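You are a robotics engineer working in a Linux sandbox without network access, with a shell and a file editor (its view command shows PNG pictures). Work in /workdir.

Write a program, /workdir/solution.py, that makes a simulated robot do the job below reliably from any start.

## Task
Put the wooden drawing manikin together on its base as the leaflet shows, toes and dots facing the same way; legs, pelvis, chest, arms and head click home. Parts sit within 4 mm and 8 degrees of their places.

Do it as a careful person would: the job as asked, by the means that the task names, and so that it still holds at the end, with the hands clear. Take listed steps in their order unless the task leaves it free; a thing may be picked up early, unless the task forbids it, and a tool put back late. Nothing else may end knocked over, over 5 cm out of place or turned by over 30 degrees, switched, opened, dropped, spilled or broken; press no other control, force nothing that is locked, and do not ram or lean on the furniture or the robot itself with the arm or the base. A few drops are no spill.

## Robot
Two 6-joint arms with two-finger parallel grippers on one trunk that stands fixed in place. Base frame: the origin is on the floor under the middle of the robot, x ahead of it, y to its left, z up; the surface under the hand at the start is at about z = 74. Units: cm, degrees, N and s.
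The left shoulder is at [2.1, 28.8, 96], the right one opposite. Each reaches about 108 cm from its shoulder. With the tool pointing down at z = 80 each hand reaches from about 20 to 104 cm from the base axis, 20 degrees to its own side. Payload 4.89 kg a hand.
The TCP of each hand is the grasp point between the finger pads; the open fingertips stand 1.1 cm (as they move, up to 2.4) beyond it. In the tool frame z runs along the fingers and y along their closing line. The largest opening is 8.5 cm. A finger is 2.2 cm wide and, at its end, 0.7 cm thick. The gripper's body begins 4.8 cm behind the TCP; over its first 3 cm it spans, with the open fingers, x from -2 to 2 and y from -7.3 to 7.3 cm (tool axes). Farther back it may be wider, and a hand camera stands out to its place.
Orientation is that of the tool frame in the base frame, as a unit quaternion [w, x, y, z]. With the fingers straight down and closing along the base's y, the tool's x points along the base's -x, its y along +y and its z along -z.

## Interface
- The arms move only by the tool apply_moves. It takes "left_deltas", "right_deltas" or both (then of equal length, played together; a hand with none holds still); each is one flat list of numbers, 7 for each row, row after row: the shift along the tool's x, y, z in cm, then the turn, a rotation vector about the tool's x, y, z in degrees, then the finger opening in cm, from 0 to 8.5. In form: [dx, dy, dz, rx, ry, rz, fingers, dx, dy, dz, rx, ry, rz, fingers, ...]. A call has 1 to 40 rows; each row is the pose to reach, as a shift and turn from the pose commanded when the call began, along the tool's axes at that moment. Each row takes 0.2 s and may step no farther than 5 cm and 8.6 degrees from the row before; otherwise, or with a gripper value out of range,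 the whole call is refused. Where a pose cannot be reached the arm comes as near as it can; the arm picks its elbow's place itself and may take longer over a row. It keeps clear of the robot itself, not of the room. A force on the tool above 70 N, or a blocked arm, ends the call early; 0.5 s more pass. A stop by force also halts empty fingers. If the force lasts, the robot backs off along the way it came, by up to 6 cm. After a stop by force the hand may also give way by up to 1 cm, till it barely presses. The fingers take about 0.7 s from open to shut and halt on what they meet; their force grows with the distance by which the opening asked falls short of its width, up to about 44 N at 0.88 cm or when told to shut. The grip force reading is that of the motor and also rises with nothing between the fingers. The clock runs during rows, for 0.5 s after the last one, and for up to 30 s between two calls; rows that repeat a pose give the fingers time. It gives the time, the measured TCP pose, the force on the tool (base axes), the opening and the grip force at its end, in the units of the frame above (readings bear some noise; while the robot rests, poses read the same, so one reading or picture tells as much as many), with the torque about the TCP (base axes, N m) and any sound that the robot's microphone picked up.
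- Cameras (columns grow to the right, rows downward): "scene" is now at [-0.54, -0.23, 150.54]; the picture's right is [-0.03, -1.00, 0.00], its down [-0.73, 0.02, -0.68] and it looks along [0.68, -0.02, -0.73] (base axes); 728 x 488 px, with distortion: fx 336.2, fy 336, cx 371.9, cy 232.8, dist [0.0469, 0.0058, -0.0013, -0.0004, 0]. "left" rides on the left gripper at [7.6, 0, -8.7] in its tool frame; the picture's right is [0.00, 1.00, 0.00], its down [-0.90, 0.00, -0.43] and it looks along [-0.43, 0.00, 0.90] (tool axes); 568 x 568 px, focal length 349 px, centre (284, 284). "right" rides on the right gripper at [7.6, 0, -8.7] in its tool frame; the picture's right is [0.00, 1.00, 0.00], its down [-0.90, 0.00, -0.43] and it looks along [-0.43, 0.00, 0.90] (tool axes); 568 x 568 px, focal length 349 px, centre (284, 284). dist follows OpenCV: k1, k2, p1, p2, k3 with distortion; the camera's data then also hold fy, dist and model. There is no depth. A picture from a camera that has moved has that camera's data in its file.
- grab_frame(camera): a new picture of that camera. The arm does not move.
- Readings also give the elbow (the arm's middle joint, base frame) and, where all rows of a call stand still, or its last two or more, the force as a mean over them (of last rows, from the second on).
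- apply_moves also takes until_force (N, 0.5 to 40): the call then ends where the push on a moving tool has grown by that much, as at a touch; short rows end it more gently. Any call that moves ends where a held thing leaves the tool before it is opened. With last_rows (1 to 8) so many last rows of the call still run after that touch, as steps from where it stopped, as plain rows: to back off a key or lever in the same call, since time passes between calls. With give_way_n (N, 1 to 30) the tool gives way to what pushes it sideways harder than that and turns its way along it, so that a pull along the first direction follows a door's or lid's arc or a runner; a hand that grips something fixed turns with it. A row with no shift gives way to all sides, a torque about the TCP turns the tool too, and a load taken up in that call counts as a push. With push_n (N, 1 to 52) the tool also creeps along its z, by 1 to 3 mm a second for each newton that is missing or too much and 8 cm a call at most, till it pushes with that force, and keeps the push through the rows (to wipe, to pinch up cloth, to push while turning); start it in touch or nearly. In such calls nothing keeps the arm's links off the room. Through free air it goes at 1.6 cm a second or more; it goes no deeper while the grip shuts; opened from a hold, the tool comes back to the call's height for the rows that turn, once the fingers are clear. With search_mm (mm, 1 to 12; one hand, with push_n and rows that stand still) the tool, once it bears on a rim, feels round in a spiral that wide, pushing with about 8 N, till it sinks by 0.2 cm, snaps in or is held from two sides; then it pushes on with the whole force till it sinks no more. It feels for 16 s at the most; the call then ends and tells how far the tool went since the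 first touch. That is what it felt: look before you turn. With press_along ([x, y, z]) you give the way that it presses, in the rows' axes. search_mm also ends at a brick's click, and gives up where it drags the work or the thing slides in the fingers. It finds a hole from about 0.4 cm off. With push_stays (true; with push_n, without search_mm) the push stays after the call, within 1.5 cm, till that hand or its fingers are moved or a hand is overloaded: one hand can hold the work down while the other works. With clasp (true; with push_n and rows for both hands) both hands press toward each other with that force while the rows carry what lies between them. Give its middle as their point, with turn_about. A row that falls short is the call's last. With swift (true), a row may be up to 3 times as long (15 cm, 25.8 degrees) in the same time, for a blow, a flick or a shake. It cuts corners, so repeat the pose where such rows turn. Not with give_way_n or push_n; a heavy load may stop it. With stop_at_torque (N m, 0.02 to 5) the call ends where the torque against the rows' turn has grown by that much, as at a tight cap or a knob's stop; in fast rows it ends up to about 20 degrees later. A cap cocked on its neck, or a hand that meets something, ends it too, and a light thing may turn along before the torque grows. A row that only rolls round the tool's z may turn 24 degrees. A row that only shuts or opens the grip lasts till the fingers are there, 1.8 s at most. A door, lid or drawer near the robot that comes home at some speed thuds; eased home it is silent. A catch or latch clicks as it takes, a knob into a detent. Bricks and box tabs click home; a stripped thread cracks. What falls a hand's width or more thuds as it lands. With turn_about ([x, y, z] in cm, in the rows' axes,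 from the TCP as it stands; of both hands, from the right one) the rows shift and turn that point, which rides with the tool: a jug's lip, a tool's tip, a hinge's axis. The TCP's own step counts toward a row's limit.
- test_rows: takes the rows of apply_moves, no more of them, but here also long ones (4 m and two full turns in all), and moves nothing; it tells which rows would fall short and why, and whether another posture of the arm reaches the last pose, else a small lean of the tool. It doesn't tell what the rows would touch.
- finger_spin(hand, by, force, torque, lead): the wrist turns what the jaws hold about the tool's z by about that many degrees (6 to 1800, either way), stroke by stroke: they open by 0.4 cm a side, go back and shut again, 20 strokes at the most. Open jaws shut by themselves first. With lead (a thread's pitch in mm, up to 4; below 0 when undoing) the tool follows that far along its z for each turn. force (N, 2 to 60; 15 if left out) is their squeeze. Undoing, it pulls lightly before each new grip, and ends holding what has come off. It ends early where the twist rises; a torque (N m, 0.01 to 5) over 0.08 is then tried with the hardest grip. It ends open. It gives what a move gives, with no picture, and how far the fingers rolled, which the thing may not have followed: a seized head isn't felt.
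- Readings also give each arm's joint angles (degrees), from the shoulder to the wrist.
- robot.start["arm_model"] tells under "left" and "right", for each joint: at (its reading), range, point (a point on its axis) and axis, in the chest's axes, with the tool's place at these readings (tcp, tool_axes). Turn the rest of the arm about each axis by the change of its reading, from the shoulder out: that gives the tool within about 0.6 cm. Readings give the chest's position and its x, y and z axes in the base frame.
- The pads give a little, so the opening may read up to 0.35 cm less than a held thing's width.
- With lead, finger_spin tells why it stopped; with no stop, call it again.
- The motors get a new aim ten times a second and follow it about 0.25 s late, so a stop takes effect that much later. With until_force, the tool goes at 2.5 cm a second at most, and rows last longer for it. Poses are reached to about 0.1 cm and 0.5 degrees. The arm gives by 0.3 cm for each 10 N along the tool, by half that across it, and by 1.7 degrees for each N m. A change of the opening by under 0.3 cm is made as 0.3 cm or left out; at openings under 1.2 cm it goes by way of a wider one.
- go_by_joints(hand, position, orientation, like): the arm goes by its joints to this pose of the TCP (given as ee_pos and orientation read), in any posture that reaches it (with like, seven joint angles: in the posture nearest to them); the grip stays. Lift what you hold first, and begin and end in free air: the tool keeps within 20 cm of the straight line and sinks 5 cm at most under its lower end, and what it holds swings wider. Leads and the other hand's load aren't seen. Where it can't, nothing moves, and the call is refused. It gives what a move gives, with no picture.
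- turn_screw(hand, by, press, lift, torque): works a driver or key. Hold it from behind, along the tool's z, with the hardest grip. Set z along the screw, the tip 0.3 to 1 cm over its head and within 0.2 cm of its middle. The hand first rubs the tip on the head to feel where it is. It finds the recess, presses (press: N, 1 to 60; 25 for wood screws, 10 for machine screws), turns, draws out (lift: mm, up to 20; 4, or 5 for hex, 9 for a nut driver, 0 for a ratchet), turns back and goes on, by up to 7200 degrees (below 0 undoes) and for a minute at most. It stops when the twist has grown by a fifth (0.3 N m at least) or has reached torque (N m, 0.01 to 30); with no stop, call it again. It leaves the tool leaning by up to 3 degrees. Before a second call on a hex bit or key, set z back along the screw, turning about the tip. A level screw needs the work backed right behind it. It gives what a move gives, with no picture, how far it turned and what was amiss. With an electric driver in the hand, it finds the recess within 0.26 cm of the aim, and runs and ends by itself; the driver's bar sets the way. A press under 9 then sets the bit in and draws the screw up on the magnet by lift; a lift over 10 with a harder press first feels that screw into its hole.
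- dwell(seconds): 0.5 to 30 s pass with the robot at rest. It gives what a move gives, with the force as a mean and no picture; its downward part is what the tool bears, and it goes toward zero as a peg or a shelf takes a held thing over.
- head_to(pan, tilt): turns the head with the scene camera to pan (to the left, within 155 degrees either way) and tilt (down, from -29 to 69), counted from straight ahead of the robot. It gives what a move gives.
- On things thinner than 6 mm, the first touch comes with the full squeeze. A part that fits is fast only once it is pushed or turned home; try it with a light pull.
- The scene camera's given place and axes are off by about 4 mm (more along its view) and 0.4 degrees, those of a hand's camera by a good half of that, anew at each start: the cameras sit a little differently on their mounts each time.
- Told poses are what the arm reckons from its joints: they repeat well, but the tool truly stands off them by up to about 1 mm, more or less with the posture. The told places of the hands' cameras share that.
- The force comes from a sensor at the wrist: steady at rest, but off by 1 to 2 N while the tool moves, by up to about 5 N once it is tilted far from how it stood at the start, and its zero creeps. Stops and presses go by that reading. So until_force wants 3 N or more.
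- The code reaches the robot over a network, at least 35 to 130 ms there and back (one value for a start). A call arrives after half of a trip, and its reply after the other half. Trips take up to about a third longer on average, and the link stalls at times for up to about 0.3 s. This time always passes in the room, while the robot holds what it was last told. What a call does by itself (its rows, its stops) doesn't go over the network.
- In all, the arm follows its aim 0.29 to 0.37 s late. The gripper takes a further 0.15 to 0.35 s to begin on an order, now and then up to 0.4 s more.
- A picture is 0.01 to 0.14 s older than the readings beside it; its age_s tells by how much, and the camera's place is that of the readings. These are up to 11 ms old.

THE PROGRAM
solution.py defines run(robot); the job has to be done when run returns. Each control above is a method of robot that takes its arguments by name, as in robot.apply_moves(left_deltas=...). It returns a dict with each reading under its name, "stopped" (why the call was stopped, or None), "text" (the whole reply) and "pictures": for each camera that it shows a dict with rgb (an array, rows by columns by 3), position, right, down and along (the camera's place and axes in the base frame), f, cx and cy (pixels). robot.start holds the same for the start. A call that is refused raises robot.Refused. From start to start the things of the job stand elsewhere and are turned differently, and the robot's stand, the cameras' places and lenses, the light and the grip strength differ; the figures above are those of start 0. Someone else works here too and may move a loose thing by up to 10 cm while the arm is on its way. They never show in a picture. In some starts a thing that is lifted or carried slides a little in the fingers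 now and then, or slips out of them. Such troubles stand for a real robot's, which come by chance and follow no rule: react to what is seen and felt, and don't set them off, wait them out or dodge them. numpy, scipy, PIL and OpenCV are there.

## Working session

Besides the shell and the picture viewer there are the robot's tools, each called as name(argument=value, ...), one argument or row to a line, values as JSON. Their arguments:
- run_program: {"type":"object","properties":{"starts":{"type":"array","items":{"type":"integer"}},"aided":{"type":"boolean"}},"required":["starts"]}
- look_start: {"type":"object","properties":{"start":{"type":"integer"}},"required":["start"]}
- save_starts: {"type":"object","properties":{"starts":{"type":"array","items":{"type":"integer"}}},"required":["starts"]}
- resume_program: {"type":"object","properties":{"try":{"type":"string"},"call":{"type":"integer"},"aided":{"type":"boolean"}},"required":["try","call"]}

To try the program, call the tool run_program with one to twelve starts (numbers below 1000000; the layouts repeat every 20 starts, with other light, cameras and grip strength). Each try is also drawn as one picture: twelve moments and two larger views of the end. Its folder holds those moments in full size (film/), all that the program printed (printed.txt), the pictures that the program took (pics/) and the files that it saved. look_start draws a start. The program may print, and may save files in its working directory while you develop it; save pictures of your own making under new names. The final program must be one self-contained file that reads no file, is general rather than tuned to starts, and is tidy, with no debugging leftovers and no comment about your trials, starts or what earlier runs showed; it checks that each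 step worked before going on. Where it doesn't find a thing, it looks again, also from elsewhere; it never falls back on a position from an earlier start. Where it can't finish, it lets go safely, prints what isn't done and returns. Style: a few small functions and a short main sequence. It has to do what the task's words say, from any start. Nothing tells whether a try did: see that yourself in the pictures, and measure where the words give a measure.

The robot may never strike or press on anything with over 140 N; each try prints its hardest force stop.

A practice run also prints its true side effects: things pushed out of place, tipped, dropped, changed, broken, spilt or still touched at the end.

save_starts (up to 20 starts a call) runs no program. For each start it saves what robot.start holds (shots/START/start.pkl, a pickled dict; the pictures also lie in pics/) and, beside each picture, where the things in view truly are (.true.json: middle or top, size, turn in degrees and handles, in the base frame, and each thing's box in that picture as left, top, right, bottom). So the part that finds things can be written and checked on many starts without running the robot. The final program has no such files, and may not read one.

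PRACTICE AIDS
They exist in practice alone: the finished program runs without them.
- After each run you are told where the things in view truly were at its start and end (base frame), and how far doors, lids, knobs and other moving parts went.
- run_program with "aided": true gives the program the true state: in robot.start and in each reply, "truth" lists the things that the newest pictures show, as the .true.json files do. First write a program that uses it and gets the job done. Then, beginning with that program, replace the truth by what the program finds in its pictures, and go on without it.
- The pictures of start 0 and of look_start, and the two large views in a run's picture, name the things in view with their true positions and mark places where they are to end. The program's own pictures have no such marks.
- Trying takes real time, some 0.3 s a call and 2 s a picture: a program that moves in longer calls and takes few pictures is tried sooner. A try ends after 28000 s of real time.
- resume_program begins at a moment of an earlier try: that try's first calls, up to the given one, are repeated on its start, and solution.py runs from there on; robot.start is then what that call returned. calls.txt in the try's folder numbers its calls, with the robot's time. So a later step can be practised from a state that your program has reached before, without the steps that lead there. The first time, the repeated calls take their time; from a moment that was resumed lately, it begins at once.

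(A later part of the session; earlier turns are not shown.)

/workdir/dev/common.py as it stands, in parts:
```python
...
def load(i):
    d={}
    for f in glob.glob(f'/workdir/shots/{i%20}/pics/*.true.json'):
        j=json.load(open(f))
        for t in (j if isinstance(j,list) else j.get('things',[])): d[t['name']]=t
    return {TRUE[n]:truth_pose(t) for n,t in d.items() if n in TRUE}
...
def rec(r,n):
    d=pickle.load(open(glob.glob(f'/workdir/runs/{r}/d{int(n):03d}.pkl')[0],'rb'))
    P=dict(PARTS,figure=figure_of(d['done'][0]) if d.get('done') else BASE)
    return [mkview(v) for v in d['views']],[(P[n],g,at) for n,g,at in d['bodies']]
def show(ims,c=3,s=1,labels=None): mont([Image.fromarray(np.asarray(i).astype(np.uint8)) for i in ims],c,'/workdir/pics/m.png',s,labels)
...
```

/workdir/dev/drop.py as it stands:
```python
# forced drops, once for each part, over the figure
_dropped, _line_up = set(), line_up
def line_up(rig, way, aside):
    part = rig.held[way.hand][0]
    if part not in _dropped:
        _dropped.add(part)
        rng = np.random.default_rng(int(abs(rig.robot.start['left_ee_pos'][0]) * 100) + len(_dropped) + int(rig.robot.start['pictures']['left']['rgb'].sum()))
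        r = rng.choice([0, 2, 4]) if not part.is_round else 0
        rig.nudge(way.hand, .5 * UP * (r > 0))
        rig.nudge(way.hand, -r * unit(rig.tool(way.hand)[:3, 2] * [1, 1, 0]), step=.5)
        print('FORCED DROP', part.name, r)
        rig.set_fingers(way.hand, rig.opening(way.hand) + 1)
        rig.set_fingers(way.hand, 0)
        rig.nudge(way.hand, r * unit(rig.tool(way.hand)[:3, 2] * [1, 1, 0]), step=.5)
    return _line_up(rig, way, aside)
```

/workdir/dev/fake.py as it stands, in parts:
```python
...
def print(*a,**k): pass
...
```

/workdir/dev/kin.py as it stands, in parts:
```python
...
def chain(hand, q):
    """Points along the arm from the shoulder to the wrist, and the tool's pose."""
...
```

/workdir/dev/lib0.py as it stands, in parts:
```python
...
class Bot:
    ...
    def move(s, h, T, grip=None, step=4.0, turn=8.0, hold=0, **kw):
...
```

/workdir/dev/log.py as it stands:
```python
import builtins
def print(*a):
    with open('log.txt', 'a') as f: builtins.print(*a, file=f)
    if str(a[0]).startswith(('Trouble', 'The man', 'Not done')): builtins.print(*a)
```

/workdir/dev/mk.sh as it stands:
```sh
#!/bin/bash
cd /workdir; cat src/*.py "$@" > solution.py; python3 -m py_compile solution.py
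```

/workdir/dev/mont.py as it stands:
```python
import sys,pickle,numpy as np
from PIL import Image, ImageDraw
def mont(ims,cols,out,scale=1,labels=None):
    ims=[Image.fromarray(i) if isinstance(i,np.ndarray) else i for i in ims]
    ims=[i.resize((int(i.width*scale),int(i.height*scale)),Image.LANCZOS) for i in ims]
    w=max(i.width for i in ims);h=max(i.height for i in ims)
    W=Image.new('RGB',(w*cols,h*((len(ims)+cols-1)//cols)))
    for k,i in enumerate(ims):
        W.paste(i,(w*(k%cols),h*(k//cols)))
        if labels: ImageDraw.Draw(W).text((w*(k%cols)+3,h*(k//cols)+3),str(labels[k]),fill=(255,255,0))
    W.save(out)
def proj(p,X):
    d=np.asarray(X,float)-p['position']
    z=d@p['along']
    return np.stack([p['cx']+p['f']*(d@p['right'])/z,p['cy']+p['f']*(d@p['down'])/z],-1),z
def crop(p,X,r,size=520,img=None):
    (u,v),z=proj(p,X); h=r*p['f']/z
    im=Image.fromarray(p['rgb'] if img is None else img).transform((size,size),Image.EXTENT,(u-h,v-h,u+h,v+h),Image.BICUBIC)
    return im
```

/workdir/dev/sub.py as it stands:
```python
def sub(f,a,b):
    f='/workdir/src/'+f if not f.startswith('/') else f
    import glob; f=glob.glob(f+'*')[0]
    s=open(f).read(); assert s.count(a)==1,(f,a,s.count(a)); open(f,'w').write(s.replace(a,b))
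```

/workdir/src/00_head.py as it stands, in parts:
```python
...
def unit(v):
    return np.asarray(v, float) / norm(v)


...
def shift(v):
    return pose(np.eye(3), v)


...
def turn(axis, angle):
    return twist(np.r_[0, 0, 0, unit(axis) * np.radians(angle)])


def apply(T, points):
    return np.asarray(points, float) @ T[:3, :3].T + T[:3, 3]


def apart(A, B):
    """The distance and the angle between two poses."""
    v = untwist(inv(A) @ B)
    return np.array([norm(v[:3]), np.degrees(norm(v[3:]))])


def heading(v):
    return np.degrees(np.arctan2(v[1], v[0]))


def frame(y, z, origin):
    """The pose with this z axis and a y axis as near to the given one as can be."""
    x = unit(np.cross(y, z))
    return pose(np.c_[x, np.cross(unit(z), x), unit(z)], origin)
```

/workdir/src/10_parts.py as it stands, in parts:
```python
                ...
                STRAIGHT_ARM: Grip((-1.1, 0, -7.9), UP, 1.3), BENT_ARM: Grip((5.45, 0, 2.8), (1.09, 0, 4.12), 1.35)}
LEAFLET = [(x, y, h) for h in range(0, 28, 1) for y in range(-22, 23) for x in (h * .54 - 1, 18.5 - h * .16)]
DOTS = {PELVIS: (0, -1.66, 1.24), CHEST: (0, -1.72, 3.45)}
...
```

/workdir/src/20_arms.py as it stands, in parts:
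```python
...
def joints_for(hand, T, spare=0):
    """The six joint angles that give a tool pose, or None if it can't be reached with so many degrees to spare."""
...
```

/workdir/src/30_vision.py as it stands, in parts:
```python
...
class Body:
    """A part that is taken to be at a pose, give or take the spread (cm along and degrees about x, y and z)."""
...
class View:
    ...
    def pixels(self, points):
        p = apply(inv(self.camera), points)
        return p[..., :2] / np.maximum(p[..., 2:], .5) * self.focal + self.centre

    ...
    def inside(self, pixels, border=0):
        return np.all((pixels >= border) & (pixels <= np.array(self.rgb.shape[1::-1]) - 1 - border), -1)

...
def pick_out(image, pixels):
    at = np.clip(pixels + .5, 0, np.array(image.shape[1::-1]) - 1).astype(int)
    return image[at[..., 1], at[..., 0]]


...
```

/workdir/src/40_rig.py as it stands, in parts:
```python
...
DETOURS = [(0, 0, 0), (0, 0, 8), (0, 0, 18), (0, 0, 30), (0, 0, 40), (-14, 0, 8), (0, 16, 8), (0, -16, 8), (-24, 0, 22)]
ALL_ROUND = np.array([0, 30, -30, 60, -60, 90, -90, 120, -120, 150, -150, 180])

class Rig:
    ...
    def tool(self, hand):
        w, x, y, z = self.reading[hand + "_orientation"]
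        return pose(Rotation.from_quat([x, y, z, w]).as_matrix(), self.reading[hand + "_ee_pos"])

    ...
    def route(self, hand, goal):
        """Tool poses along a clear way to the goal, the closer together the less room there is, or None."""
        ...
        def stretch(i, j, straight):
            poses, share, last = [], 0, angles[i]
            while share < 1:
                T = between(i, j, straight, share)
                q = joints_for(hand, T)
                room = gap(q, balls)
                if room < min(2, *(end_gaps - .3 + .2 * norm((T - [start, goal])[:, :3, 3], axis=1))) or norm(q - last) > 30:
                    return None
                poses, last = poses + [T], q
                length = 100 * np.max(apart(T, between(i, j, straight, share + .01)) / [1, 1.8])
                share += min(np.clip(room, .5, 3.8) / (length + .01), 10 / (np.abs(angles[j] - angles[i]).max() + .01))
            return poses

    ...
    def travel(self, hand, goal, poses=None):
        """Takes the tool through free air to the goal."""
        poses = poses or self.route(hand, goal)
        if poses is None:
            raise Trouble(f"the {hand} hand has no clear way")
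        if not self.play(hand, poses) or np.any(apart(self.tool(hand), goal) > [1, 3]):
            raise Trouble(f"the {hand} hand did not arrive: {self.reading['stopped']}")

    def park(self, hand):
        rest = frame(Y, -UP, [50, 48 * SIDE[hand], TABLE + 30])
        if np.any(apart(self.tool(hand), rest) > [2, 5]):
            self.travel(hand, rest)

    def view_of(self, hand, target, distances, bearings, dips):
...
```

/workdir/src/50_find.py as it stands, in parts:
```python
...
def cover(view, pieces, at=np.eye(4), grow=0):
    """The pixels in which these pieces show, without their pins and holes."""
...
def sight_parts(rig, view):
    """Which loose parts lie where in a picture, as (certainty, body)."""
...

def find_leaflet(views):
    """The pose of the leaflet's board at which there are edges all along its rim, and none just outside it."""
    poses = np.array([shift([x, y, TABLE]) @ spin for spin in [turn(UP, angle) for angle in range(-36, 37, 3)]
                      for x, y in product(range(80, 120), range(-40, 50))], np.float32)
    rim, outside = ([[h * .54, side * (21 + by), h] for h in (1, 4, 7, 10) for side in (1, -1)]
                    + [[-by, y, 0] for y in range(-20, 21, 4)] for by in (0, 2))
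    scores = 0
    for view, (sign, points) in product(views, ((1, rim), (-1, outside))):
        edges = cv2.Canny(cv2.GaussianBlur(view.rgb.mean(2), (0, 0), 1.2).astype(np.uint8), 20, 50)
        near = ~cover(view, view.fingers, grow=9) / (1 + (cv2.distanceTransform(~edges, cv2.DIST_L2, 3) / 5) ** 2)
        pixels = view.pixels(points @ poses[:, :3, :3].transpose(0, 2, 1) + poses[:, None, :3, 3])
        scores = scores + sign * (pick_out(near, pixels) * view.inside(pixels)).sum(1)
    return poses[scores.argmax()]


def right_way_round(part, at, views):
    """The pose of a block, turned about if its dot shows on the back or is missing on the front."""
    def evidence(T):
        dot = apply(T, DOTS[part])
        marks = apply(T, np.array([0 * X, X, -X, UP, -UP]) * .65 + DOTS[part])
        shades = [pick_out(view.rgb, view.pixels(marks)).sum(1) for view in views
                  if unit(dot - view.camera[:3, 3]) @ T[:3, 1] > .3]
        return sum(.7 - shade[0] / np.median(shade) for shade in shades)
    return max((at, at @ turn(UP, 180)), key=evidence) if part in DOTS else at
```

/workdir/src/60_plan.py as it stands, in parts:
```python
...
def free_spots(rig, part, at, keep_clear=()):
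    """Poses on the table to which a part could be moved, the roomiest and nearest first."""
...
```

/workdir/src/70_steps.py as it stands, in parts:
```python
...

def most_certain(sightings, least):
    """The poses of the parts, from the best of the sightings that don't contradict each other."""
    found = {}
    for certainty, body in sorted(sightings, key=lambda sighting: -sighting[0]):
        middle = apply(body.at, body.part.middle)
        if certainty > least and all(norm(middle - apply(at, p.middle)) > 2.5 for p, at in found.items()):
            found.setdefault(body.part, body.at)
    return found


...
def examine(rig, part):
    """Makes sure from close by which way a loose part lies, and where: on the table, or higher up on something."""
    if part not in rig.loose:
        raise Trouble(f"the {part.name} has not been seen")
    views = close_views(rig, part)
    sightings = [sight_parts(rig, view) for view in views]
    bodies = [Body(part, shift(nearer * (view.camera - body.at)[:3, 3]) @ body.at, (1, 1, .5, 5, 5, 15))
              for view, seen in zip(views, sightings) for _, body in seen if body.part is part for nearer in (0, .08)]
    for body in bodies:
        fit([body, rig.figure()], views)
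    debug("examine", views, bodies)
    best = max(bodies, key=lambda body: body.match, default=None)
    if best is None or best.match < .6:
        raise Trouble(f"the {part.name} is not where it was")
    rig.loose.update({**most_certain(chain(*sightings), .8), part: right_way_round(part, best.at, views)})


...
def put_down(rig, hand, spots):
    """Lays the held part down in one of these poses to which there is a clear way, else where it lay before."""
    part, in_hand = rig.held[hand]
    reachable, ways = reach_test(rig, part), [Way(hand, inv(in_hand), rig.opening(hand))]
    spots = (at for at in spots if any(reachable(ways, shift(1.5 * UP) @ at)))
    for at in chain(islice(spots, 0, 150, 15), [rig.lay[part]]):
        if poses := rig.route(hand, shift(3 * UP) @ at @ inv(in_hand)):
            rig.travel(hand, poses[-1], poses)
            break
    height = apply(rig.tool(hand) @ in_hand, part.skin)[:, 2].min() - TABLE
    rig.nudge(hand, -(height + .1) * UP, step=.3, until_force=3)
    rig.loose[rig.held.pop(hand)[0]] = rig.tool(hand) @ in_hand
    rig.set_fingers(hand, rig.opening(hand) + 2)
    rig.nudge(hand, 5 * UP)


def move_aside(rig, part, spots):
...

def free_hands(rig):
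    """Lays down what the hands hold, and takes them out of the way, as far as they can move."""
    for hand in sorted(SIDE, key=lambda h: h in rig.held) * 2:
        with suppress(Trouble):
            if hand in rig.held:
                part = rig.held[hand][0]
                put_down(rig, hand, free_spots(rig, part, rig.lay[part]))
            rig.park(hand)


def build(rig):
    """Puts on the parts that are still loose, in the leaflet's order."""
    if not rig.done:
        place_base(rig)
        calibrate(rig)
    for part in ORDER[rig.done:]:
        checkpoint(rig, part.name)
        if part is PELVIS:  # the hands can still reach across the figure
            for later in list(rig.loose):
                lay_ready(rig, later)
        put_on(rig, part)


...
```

View /workdir/pics/m.png

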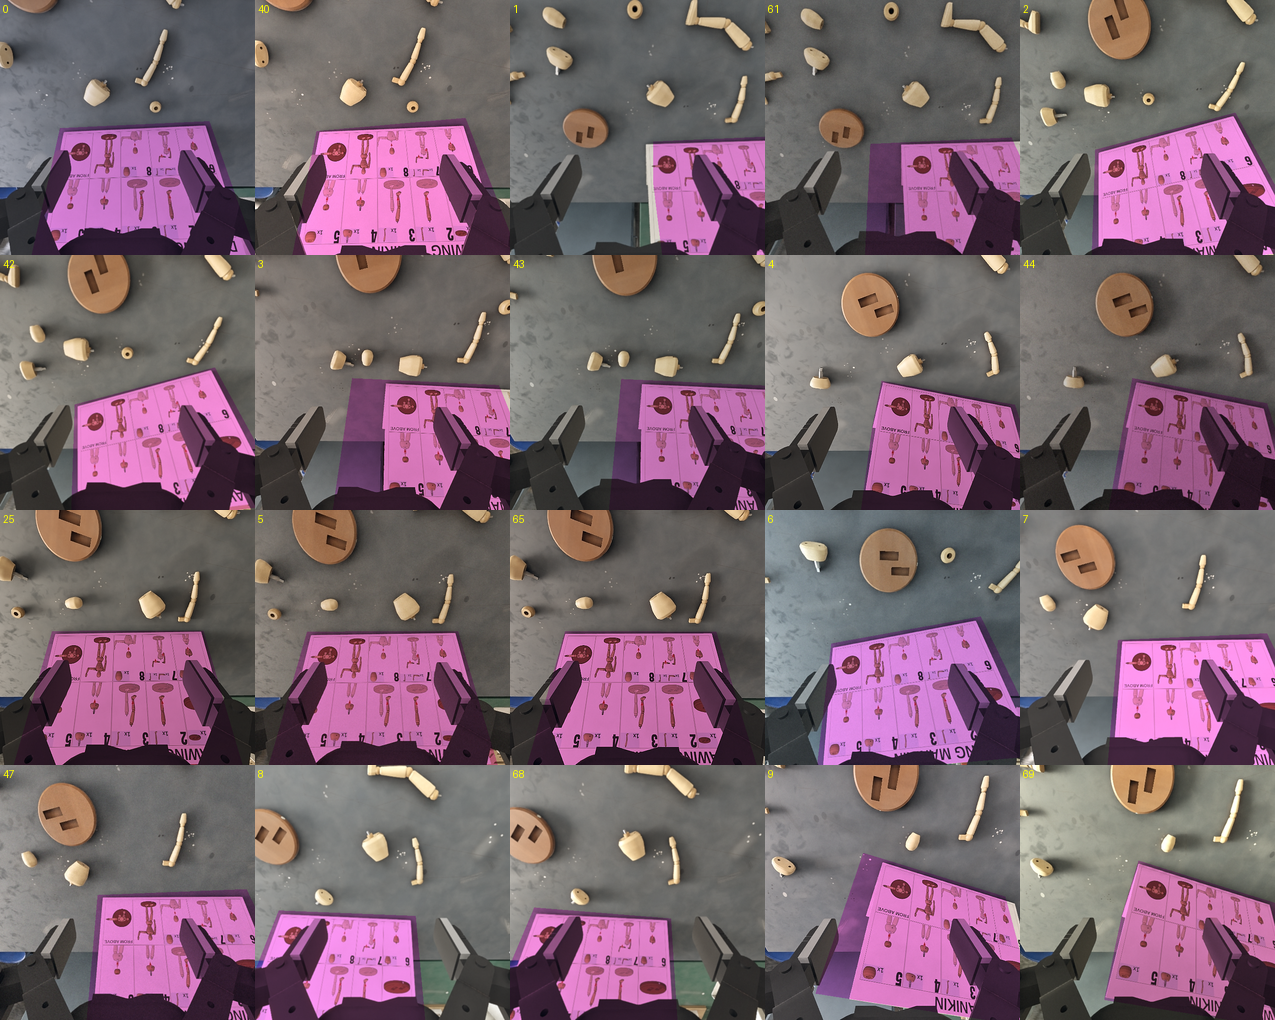

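```bash
cd /workdir && cat > /tmp/ed.py <<'EOF'
f='/workdir/src/50_find.py'; s=open(f).read()
a=s.index('def find_leaflet'); b=s.index('def right_way_round')
s=s[:a]+'''def find_leaflet(views):
    """The pose of the leaflet's leaning board at which its face is full of edges, with few before and beside it."""
    poses = np.array([shift([x, y, TABLE]) @ spin for spin in [turn(UP, angle) for angle in range(-36, 37, 3)]
                      for x, y in product(range(80, 120), range(-40, 50))])
    marks = np.array([[h * .54, y, max(h, 0)] for h in (-4, 0, 3, 6) for y in np.linspace(-26.7, 26.7, 19)])
    signs, scores = np.where((marks[:, 0] < 0) | (np.abs(marks[:, 1]) > 21), -1, 1), 0
    for view in views:
        edges = cv2.Canny(cv2.GaussianBlur(view.rgb.mean(2), (0, 0), 1.2).astype(np.uint8), 20, 50)
        busy = 1 / (1 + (cv2.distanceTransform(~edges, cv2.DIST_L2, 3) / 6) ** 2) - .5
        busy[cover(view, view.fingers, grow=9)] = 0
        seen_at = (view.pixels(poses[:, :3] @ [*mark, 1]) for mark in marks)
        scores = scores + sum(sign * pick_out(busy, pixels) * view.inside(pixels) for sign, pixels in zip(signs, seen_at))
    return poses[scores.argmax()]


'''+s[b:]
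open(f,'w').write(s)
EOF
python3 /tmp/ed.py; cat > /tmp/t.py <<'EOF'
exec(open('/workdir/dev/common.py').read())
LEAF={0:(106.9,12.9,-87),1:(112.1,33.9,-88),2:(108.8,17.1,-71),3:(108,31.9,-93),4:(110,20,-97),5:(105.2,10.4,-89),6:(105.5,14.6,-78),7:(108,22,-90),8:(115.8,-1.9,-94),9:(103.4,24.3,-108)}
S=pickle.load(open('/tmp/surveys.pkl','rb')); VV={i:rec(r,0)[0] for i,r in S.items()}
for i,V in sorted(VV.items(),key=lambda t:t[0]%20):
    t=time.time(); T=find_leaflet(V); print(i,T[:2,3],round(heading(T[:3,0])),(np.r_[apply(T,[9.3,0,0])[:2],heading(T[:3,0])-90]-LEAF[i%20]).round(1),round(time.time()-t,1))
EOF
python3 /tmp/t.py
```

```text
0 [97. 12.] 3 [-0.6 -0.4  0. ] 9.1
40 [97. 12.] 3 [-0.6 -0.4  0. ] 7.3
1 [102.  33.] 3 [-0.8 -0.4  1. ] 8.0
61 [103.  30.] 3 [ 0.2 -3.4  1. ] 9.3
2 [100.  14.] 18 [ 0.  -0.2 -1. ] 10.7
42 [100.  14.] 18 [ 0.  -0.2 -1. ] 10.0
3 [99. 30.] -3 [ 0.3 -2.4  0. ] 10.7
43 [98. 29.] 0 [-0.7 -2.9  3. ] 10.7
4 [102.  28.] -12 [ 1.1  6.1 -5. ] 10.7
44 [101.  27.] -12 [ 0.1  5.1 -5. ] 8.5
25 [96. 11.] 0 [ 0.1  0.6 -1. ] 8.7
5 [96. 11.] 0 [ 0.1  0.6 -1. ] 8.5
65 [96. 11.] 0 [ 0.1  0.6 -1. ] 8.0
6 [96. 13.] 12 [-0.4  0.3  0. ] 7.3
7 [98. 23.] 3 [-0.7  1.5  3. ] 7.9
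47 [98. 23.] 3 [-0.7  1.5  3. ] 8.3
8 [106.  -1.] -3 [-0.5  0.4  1. ] 8.7
68 [106.  -1.] -6 [-0.6 -0.1 -2. ] 8.8
9 [92. 22.] -18 [-2.6 -5.2  0. ] 7.6
69 [93. 22.] -18 [-1.6 -5.2  0. ] 6.3
```

```bash
cd /workdir && cat > /tmp/ed.py <<'EOF'
f='/workdir/src/50_find.py'; s=open(f).read()
a=s.index('def find_leaflet'); b=s.index('def right_way_round')
s=s[:a]+'''def find_leaflet(views):
    """The pose of the leaflet: on a map of the table, the foot of its board is a band full of edges on plain ground."""
    cells, busy = np.insert(np.moveaxis(np.mgrid[60:140:.5, -70:80:.5], 0, -1), 2, TABLE, -1), 0
    for view in views:
        edges = cv2.Canny(cv2.GaussianBlur(view.rgb.mean(2), (0, 0), 1.2).astype(np.uint8), 20, 50)
        near = (cv2.dilate(edges, None, iterations=3) / 255 - .5) * ~cover(view, view.fingers, grow=9)
        busy = busy + pick_out(near, view.pixels(cells)) * view.inside(view.pixels(cells))
    found = []
    for angle in range(-40, 41):
        x, y = np.tensordot(turn(UP, -angle)[:2, :2], np.mgrid[-27:27.5:.5, -27:27.5:.5], 1)
        band = 2. * ((x > -.3) & (np.abs(y) < 21)) - 1
        scores = cv2.filter2D(busy, -1, band * ((np.abs(x) < 1.5) & (np.abs(y) < 27)))
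        found.append((scores.max(), shift(cells.reshape(-1, 3)[scores.argmax()]) @ turn(UP, angle)))
    return max(found, key=lambda pair: pair[0])[1]


'''+s[b:]
open(f,'w').write(s)
EOF
python3 /tmp/ed.py; python3 /tmp/t.py
```

```text
0 [97. 12.] 3 [-0.6 -0.4  0. ] 0.5
40 [97.  12.5] 3 [-0.6  0.1  0. ] 0.5
1 [102.5  27.5] 3 [-0.3 -5.9  1. ] 0.4
61 [102.5  29.5] 2 [-0.3 -4.1  0. ] 0.4
2 [100.   13.5] 18 [ 0.  -0.7 -1. ] 0.4
42 [99.  14.5] 18 [-1.   0.3 -1. ] 0.4
3 [98.5 31.5] -3 [-0.2 -0.9  0. ] 0.4
43 [98.  29.5] -3 [-0.7 -2.9  0. ] 0.4
4 [101.  26.] -13 [ 0.1  3.9 -6. ] 0.5
44 [101.  27.] -14 [ 0.   4.8 -7. ] 0.4
25 [95.5 10.5] 1 [-0.4  0.3  0. ] 0.4
5 [95.5 10.5] 1 [-0.4  0.3  0. ] 0.4
65 [95.5 11. ] 1 [-0.4  0.8  0. ] 0.4
6 [96.  12.5] 12 [-0.4 -0.2  0. ] 0.4
7 [97.5 23. ] 2 [-1.2  1.3  2. ] 0.4
47 [98.  22.5] 2 [-0.7  0.8  2. ] 0.4
8 [106.   -1.5] -4 [-0.5 -0.2  0. ] 0.4
68 [106.   0.] -6 [-0.6  0.9 -2. ] 0.4
9 [93.5 26.5] -20 [-1.2 -1.  -2. ] 0.4
69 [92. 21.] -19 [-2.6 -6.3 -1. ] 0.4
```

```bash
cd /workdir && cat > /tmp/t2.py <<'EOF'
exec(open('/workdir/dev/common.py').read())
S=pickle.load(open('/tmp/surveys.pkl','rb')); ims=[]
for i in (1,43,69,5):
    views=rec(S[i],0)[0]
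    cells, busy = np.insert(np.moveaxis(np.mgrid[60:140:.5, -70:80:.5], 0, -1), 2, TABLE, -1), 0; n=0
    for view in views:
        edges = cv2.Canny(cv2.GaussianBlur(view.rgb.mean(2), (0, 0), 1.2).astype(np.uint8), 20, 50)
        near = (cv2.dilate(edges, None, iterations=3) / 255 - .5) * ~cover(view, view.fingers, grow=9)
        busy = busy + pick_out(near, view.pixels(cells)) * view.inside(view.pixels(cells))
    ims.append(cv2.resize(np.dstack([np.clip(128+busy*60,0,255)]*3),None,fx=2,fy=2))
show(ims,2,1)
EOF
python3 /tmp/t2.py
```

```text
(no output)
```

View /workdir/pics/m.png

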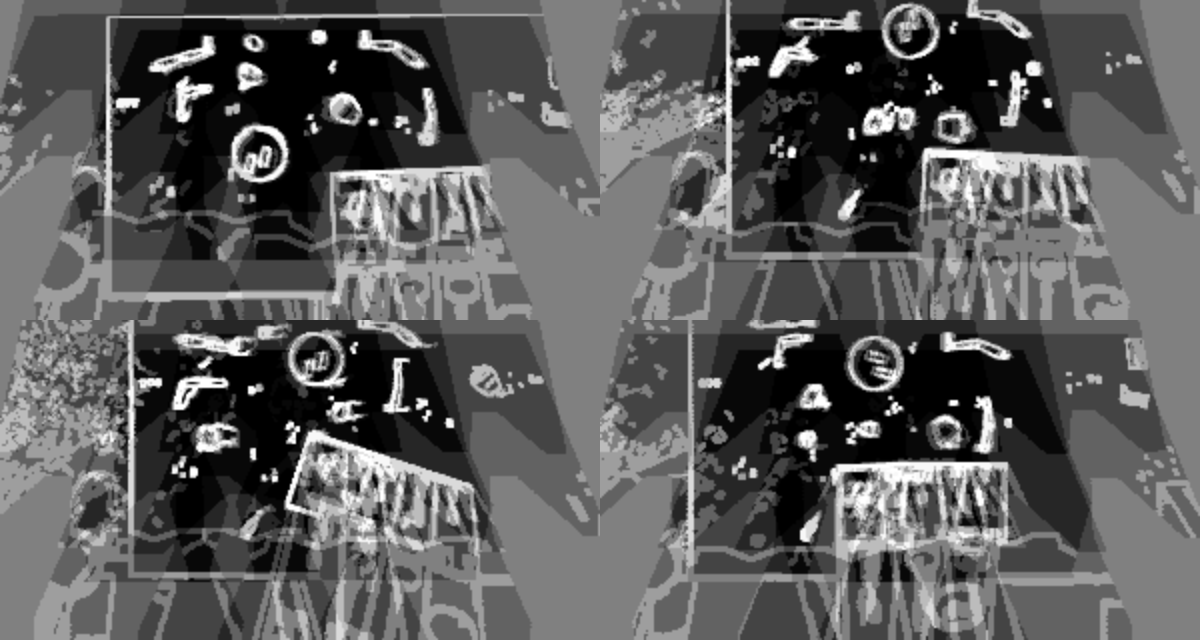

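```bash
cd /workdir && python3 - <<'EOF'
import sys; sys.path.insert(0,'/workdir/dev')
from sub import sub
sub('50','cv2.filter2D(busy, -1, band * ((np.abs(x) < 1.5) & (np.abs(y) < 27)))','cv2.filter2D(np.sign(busy), -1, band * ((np.abs(x) < 2.5) & (np.abs(y) < 25)))')
sub('50','iterations=3) / 255 - .5)','iterations=5) / 255 - .45)')
sub('50','-27:27.5:.5, -27:27.5:.5','-25:25.5:.5, -25:25.5:.5')
sub('50','(x > -.3)','(x > -.7)')
s=open('/tmp/t.py').read()
s=s.replace("for i,V in","""_f=cv2.filter2D; M=[]
def f(*a): M.append(_f(*a)); return M[-1]
cv2.filter2D=f
def margin():
    m=np.max(M,0); M.clear(); r,c=np.unravel_index(m.argmax(),m.shape); b=m.max(); m[max(r-24,0):r+24,max(c-60,0):c+60]=0; return b,m.max()
for i,V in""").replace("round(time.time()-t,1))","margin())")
open('/tmp/t.py','w').write(s)
EOF
python3 /tmp/t.py
```

```text
0 [97.  12.5] 3 [-0.6  0.1  0. ] (np.float64(931.0), np.float64(708.9999999999998))
40 [97. 13.] 3 [-0.6  0.6  0. ] (np.float64(902.9999999999999), np.float64(670.9999999999999))
1 [102.   32.5] 3 [-0.8 -0.9  1. ] (np.float64(851.9999999999998), np.float64(747.0))
61 [102.5  31.5] 2 [-0.3 -2.1  0. ] (np.float64(861.0), np.float64(769.0))
2 [100.  13.] 19 [-0.  -1.1  0. ] (np.float64(853.0), np.float64(606.9999999999998))
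42 [100.  12.] 18 [ 0.  -2.2 -1. ] (np.float64(844.9999999999999), np.float64(596.9999999999999))
3 [98.5 31.5] -3 [-0.2 -0.9  0. ] (np.float64(861.9999999999999), np.float64(739.0))
43 [98.  31.5] -2 [-0.7 -0.7  1. ] (np.float64(840.9999999999999), np.float64(684.9999999999998))
4 [101.5  28. ] -13 [ 0.6  5.9 -6. ] (np.float64(860.9999999999998), np.float64(690.9999999999998))
44 [101.  27.] -14 [ 0.   4.8 -7. ] (np.float64(862.9999999999999), np.float64(704.9999999999999))
25 [95.5  9.5] 1 [-0.4 -0.7  0. ] (np.float64(817.0), np.float64(634.9999999999999))
5 [95.5 10.5] 1 [-0.4  0.3  0. ] (np.float64(901.0), np.float64(684.9999999999999))
65 [95.5 11.5] 1 [-0.4  1.3  0. ] (np.float64(889.0), np.float64(655.9999999999999))
6 [96. 13.] 12 [-0.4  0.3  0. ] (np.float64(878.9999999999998), np.float64(692.9999999999999))
7 [97.5 23.5] 3 [-1.2  2.   3. ] (np.float64(836.9999999999999), np.float64(726.9999999999998))
47 [98.  22.5] 2 [-0.7  0.8  2. ] (np.float64(820.9999999999998), np.float64(788.9999999999998))
8 [106.  -2.] -4 [-0.5 -0.7  0. ] (np.float64(835.0), np.float64(661.9999999999998))
68 [106.   0.] -6 [-0.6  0.9 -2. ] (np.float64(852.9999999999998), np.float64(662.9999999999998))
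9 [94.5 29. ] -20 [-0.2  1.5 -2. ] (np.float64(864.9999999999999), np.float64(646.9999999999999))
69 [94.5 28. ] -19 [-0.1  0.7 -1. ] (np.float64(870.9999999999998), np.float64(732.9999999999999))
```

```bash
cd /workdir && python3 - <<'EOF'
import sys; sys.path.insert(0,'/workdir/dev')
from sub import sub
sub('50','''        band = 2. * ((x > -.7) & (np.abs(y) < 21)) - 1
        scores = cv2.filter2D(np.sign(busy), -1, band * ((np.abs(x) < 2.5) & (np.abs(y) < 25)))
''','''        band, around = ((x > -.7 - by) & (x < 4) & (np.abs(y) < 21.5 + by) for by in (0, 3))
        scores = cv2.filter2D(np.sign(busy), -1, 2. * band - around, borderType=cv2.BORDER_CONSTANT)
''')
s=open('/tmp/t.py').read().replace("return b,m.max()","return round(b),round(m.max()),np.array(np.unravel_index(m.argmax(),m.shape))/2+[60,-70]")
open('/tmp/t.py','w').write(s)
EOF
python3 /tmp/t.py
```

```text
Traceback (most recent call last):
  File "/tmp/t.py", line 10, in <module>
    t=time.time(); T=find_leaflet(V); print(i,T[:2,3],round(heading(T[:3,0])),(np.r_[apply(T,[9.3,0,0])[:2],heading(T[:3,0])-90]-LEAF[i%20]).round(1),margin())
                     ~~~~~~~~~~~~^^^
  File "/workdir/src/50_find.py", line 105, in find_leaflet
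    scores = cv2.filter2D(np.sign(busy), -1, 2. * band - around, borderType=cv2.BORDER_CONSTANT)
TypeError: f() got an unexpected keyword argument 'borderType'
```

```bash
cd /workdir && sed -i 's/def f(\*a): M.append(_f(\*a))/def f(*a,**k): M.append(_f(*a,**k))/' /tmp/t.py; python3 /tmp/t.py
```

```text
0 [97. 12.] 3 [-0.6 -0.4  0. ] (1350, 821, array([122., -26.]))
40 [97.  12.5] 3 [-0.6  0.1  0. ] (1332, 874, array([121.5, -24.5]))
1 [102.  33.] 2 [-0.8 -0.6  0. ] (1233, 1097, array([132.5, -11.5]))
61 [102.5  31. ] 2 [-0.3 -2.6  0. ] (1201, 1118, array([132. ,  -6.5]))
2 [100.  13.] 18 [ 0.  -1.2 -1. ] (1255, 985, array([127., -12.]))
42 [99.5 13. ] 18 [-0.5 -1.2 -1. ] (1215, 985, array([126.5, -16. ]))
3 [98.5 31.5] -3 [-0.2 -0.9  0. ] (1182, 899, array([122.5,  -8.5]))
43 [98.  31.5] -2 [-0.7 -0.7  1. ] (1143, 893, array([123.,  -9.]))
4 [101.5  28. ] -13 [ 0.6  5.9 -6. ] (1220, 1015, array([128. , -16.5]))
44 [101.  27.] -14 [ 0.   4.8 -7. ] (1192, 1039, array([127.5, -17. ]))
25 [95.5 10. ] 1 [-0.4 -0.2  0. ] (1167, 809, array([124.,  30.]))
5 [95.5 10. ] 1 [-0.4 -0.2  0. ] (1247, 881, array([123.,  41.]))
65 [95.5 10.5] 1 [-0.4  0.3  0. ] (1231, 845, array([124.5,  29. ]))
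6 [96.  12.5] 12 [-0.4 -0.2  0. ] (1308, 764, array([122., -31.]))
7 [97.5 23.5] 3 [-1.2  2.   3. ] (1264, 777, array([123.5, -20. ]))
47 [98. 23.] 2 [-0.7  1.3  2. ] (1226, 927, array([123. , -19.5]))
8 [106.   -1.5] -4 [-0.5 -0.2  0. ] (1225, 1086, array([127.,  30.]))
68 [106.   0.] -6 [-0.6  0.9 -2. ] (1250, 999, array([125.5, -20. ]))
9 [94. 28.] -19 [-0.6  0.7 -1. ] (1283, 681, array([123. , -16.5]))
69 [94.5 28. ] -19 [-0.1  0.7 -1. ] (1303, 856, array([123., -16.]))
```

```bash
cd /workdir && cat > /tmp/ed.py <<'EOF'
import sys,re; sys.path.insert(0,'/workdir/dev')
from sub import sub
sub('50','np.mgrid[60:140:.5','np.mgrid[70:119:.5')
sub('10','range(0, 28, 1) for y in range(-22, 23) for x in (h * .54 - 1,','range(28) for y in range(-23, 24) for x in (h * .54 - 1.5,')
sub('40','''                q = joints_for(hand, T)
''','''                q = joints_for(hand, T, -3)
''')
sub('40','''        rest = frame(Y, -UP, [50, 48 * SIDE[hand], TABLE + 30])
        if np.any(apart(self.tool(hand), rest) > [2, 5]):
            self.travel(hand, rest)
''','''        """Takes a hand out of the way; the other one goes first if it bars the way."""
        if np.any(apart(self.tool(hand), PARKED[hand]) > [2, 5]):
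            if not (poses := self.route(hand, PARKED[hand])):
                self.travel(OTHER[hand], PARKED[OTHER[hand]])
            self.travel(hand, PARKED[hand], poses)
''')
sub('40','''ALL_ROUND =''','''PARKED = {hand: frame(Y, -UP, [50, 48 * side, TABLE + 30]) for hand, side in SIDE.items()}
ALL_ROUND =''')
sub('70','''    sightings = [sight_parts(rig, view) for view in views]
    bodies = [Body(part, shift(nearer * (view.camera - body.at)[:3, 3]) @ body.at, (1, 1, .5, 5, 5, 15))
              for view, seen in zip(views, sightings) for _, body in seen if body.part is part for nearer in (0, .08)]
''','''    sightings = [sighting for view in views for sighting in sight_parts(rig, view)]
    poses = [body.at for _, body in sightings if body.part is part] + [rig.loose[part]]
    poses += [shift(2 * unit((view.camera - at)[:3, 3])) @ at for view, at in product(views, poses)]
    bodies = [Body(part, at, (1, 1, .5, 5, 5, 15)) for at in poses]
''')
sub('70','''    best = max(bodies, key=lambda body: body.match, default=None)
    if best is None or best.match < .6:''','''    best = max(bodies, key=lambda body: round(body.match, 1))
    if best.match < .6:''')
sub('70','chain(*sightings)','sightings')
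sub('70','''            rig.travel(hand, poses[-1], poses)
            break
    height =''','''            rig.travel(hand, poses[-1], poses)
            break
    let_down(rig, hand)


def let_down(rig, hand):
    """Lowers the held part till it touches, and lets go of it."""
    part, in_hand = rig.held[hand]
    height =''')
f='/workdir/src/70_steps.py'; s=open(f).read()
a=s.index('def free_hands'); b=s.index('def build')
s=s[:a]+'''def free_hands(rig):
    """Lays down what the hands hold, and takes them out of the way, as far as they can move."""
    for hand, (part, _) in list(rig.held.items()):
        with suppress(Trouble):
            rig.park(OTHER[hand])
            put_down(rig, hand, free_spots(rig, part, rig.lay[part]))
    for hand in SIDE:
        with suppress(Trouble):
            if hand in rig.held:
                let_down(rig, hand)
            rig.park(hand)


'''+s[b:]
open(f,'w').write(s)
for f in ('fake','t14'):
    f=f'/workdir/dev/{f}.py'; s=open(f).read()
    s=re.sub(r'cells=apply.*','rig.leaflet=apply(shift([x,y,74])@turn(UP,a+90)@shift(-9.3*X),LEAFLET)',s).replace('4:(110,20,-97)','4:(110.3,25.3,-103)').replace('7:(108,22,-90)','7:(107,23.5,-88)'); open(f,'w').write(s)
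EOF
python3 /tmp/ed.py; python3 - <<'EOF'
import pickle
m=pickle.load(open('/workdir/shots/5/start.pkl','rb'))['arm_model']['right']; print(m['range'] if 'range' in m else m)
EOF
export OMP_NUM_THREADS=1; (timeout 570 python3 dev/t14.py 500-580 > /tmp/a.txt 2>&1 &  timeout 570 python3 dev/fake.py 0 1 2 3 4 5 6 7 8 9 0:1 3:1 5:1 8:1 9:1 > /tmp/b.txt 2>&1; wait); cat /tmp/a.txt | wc -l; grep -v ' ok ' /tmp/a.txt| cut -c1-230; cut -c1-100 /tmp/b.txt; grep '!!!' /tmp/b.txt
```

```text
[[-170.0, 170.0], [-95.0, 112.0], [0.0, 0.0], [2.0, 164.0], [-66.0, 273.0], [-170.0, 170.0], [-175.0, 175.0]]
80
519 BAD L6 H rim [0 1 0] [8. 3.] cpu 28 mvH mvH mvH mvH !!! Trouble('no grip was found for the head') fetch<put_on<one
573 BAD L7 BA on [ 0 -1  0] [-0. -1.] cpu 18 mvBA pick(l 3.1) down[ 0 -1  0] mvBA mvBA mvBA !!! Trouble('no grip was found for the bent arm') fetch<put_on<one
0 None [73.  3.] cpu 17 t 667 n 235 minx 60 (edge 57) maxz 111 slide SL:r46(22/-90/28) BL:r42(22/-90
1 None [78.  3.] cpu 10 t 676 n 242 minx 64 (edge 68) maxz 113 mvP slide SL:r46(22/-90/28) BL:r42(22
2 None [73.  3.] cpu 10 t 666 n 236 minx 67 (edge 63) maxz 111 slide SL:r46(22/-90/28) BL:r42(22/-90
3 None [73.  3.] cpu 11 t 688 n 237 minx 64 (edge 60) maxz 111 slide SL:r46(22/-90/28) BL:r42(22/-90
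4 None [73.  3.] cpu 11 t 612 n 217 minx 64 (edge 62) maxz 111 slide SL:r46(22/-90/28) BL:r42(22/-90
5 None [73.  3.] cpu 15 t 698 n 247 minx 59 (edge 57) maxz 111 slide SL:r46(22/-90/28) BL:r42(22/-90
6 None [74.  6.] cpu 12 t 620 n 218 minx 62 (edge 60) maxz 110 slide SL:r46(22/-90/28) BL:r42(22/-90
7 None [73.  3.] cpu 11 t 653 n 231 minx 59 (edge 58) maxz 111 slide SL:r46(22/-90/28) BL:r42(22/-90
8 None [73. -1.] cpu 18 t 653 n 229 minx 62 (edge 61) maxz 111 slide SL:r46(22/-90/28) BL:r42(22/-90
9 None [73.  3.] cpu 11 t 651 n 232 minx 62 (edge 58) maxz 111 slide SL:r46(22/-90/28) BL:r42(22/-90
0 1 [73.  2.] cpu 15 t 624 n 220 minx 60 (edge 57) maxz 111 slide SL:r46(22/-90/28) BL:r42(22/-90/18
3 1 [73.  3.] cpu 13 t 715 n 250 minx 64 (edge 61) maxz 111 slide SL:r46(22/-90/28) BL:r42(22/-90/18
5 1 [73.  3.] cpu 16 t 699 n 246 minx 59 (edge 58) maxz 111 slide SL:r46(22/-90/28) BL:r42(22/-90/18
8 1 [74. -1.] cpu 15 t 665 n 234 minx 62 (edge 61) maxz 110 slide SL:r46(22/-90/28) BL:r42(22/-90/18
9 1 [73.  3.] cpu 14 t 660 n 234 minx 62 (edge 60) maxz 109 slide SL:r46(22/-90/28) BL:r42(22/-90/18
```

```bash
cd /workdir && dev/mk.sh dev/dbg.py dev/log.py dev/drop.py
```

```text
(no output)
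```

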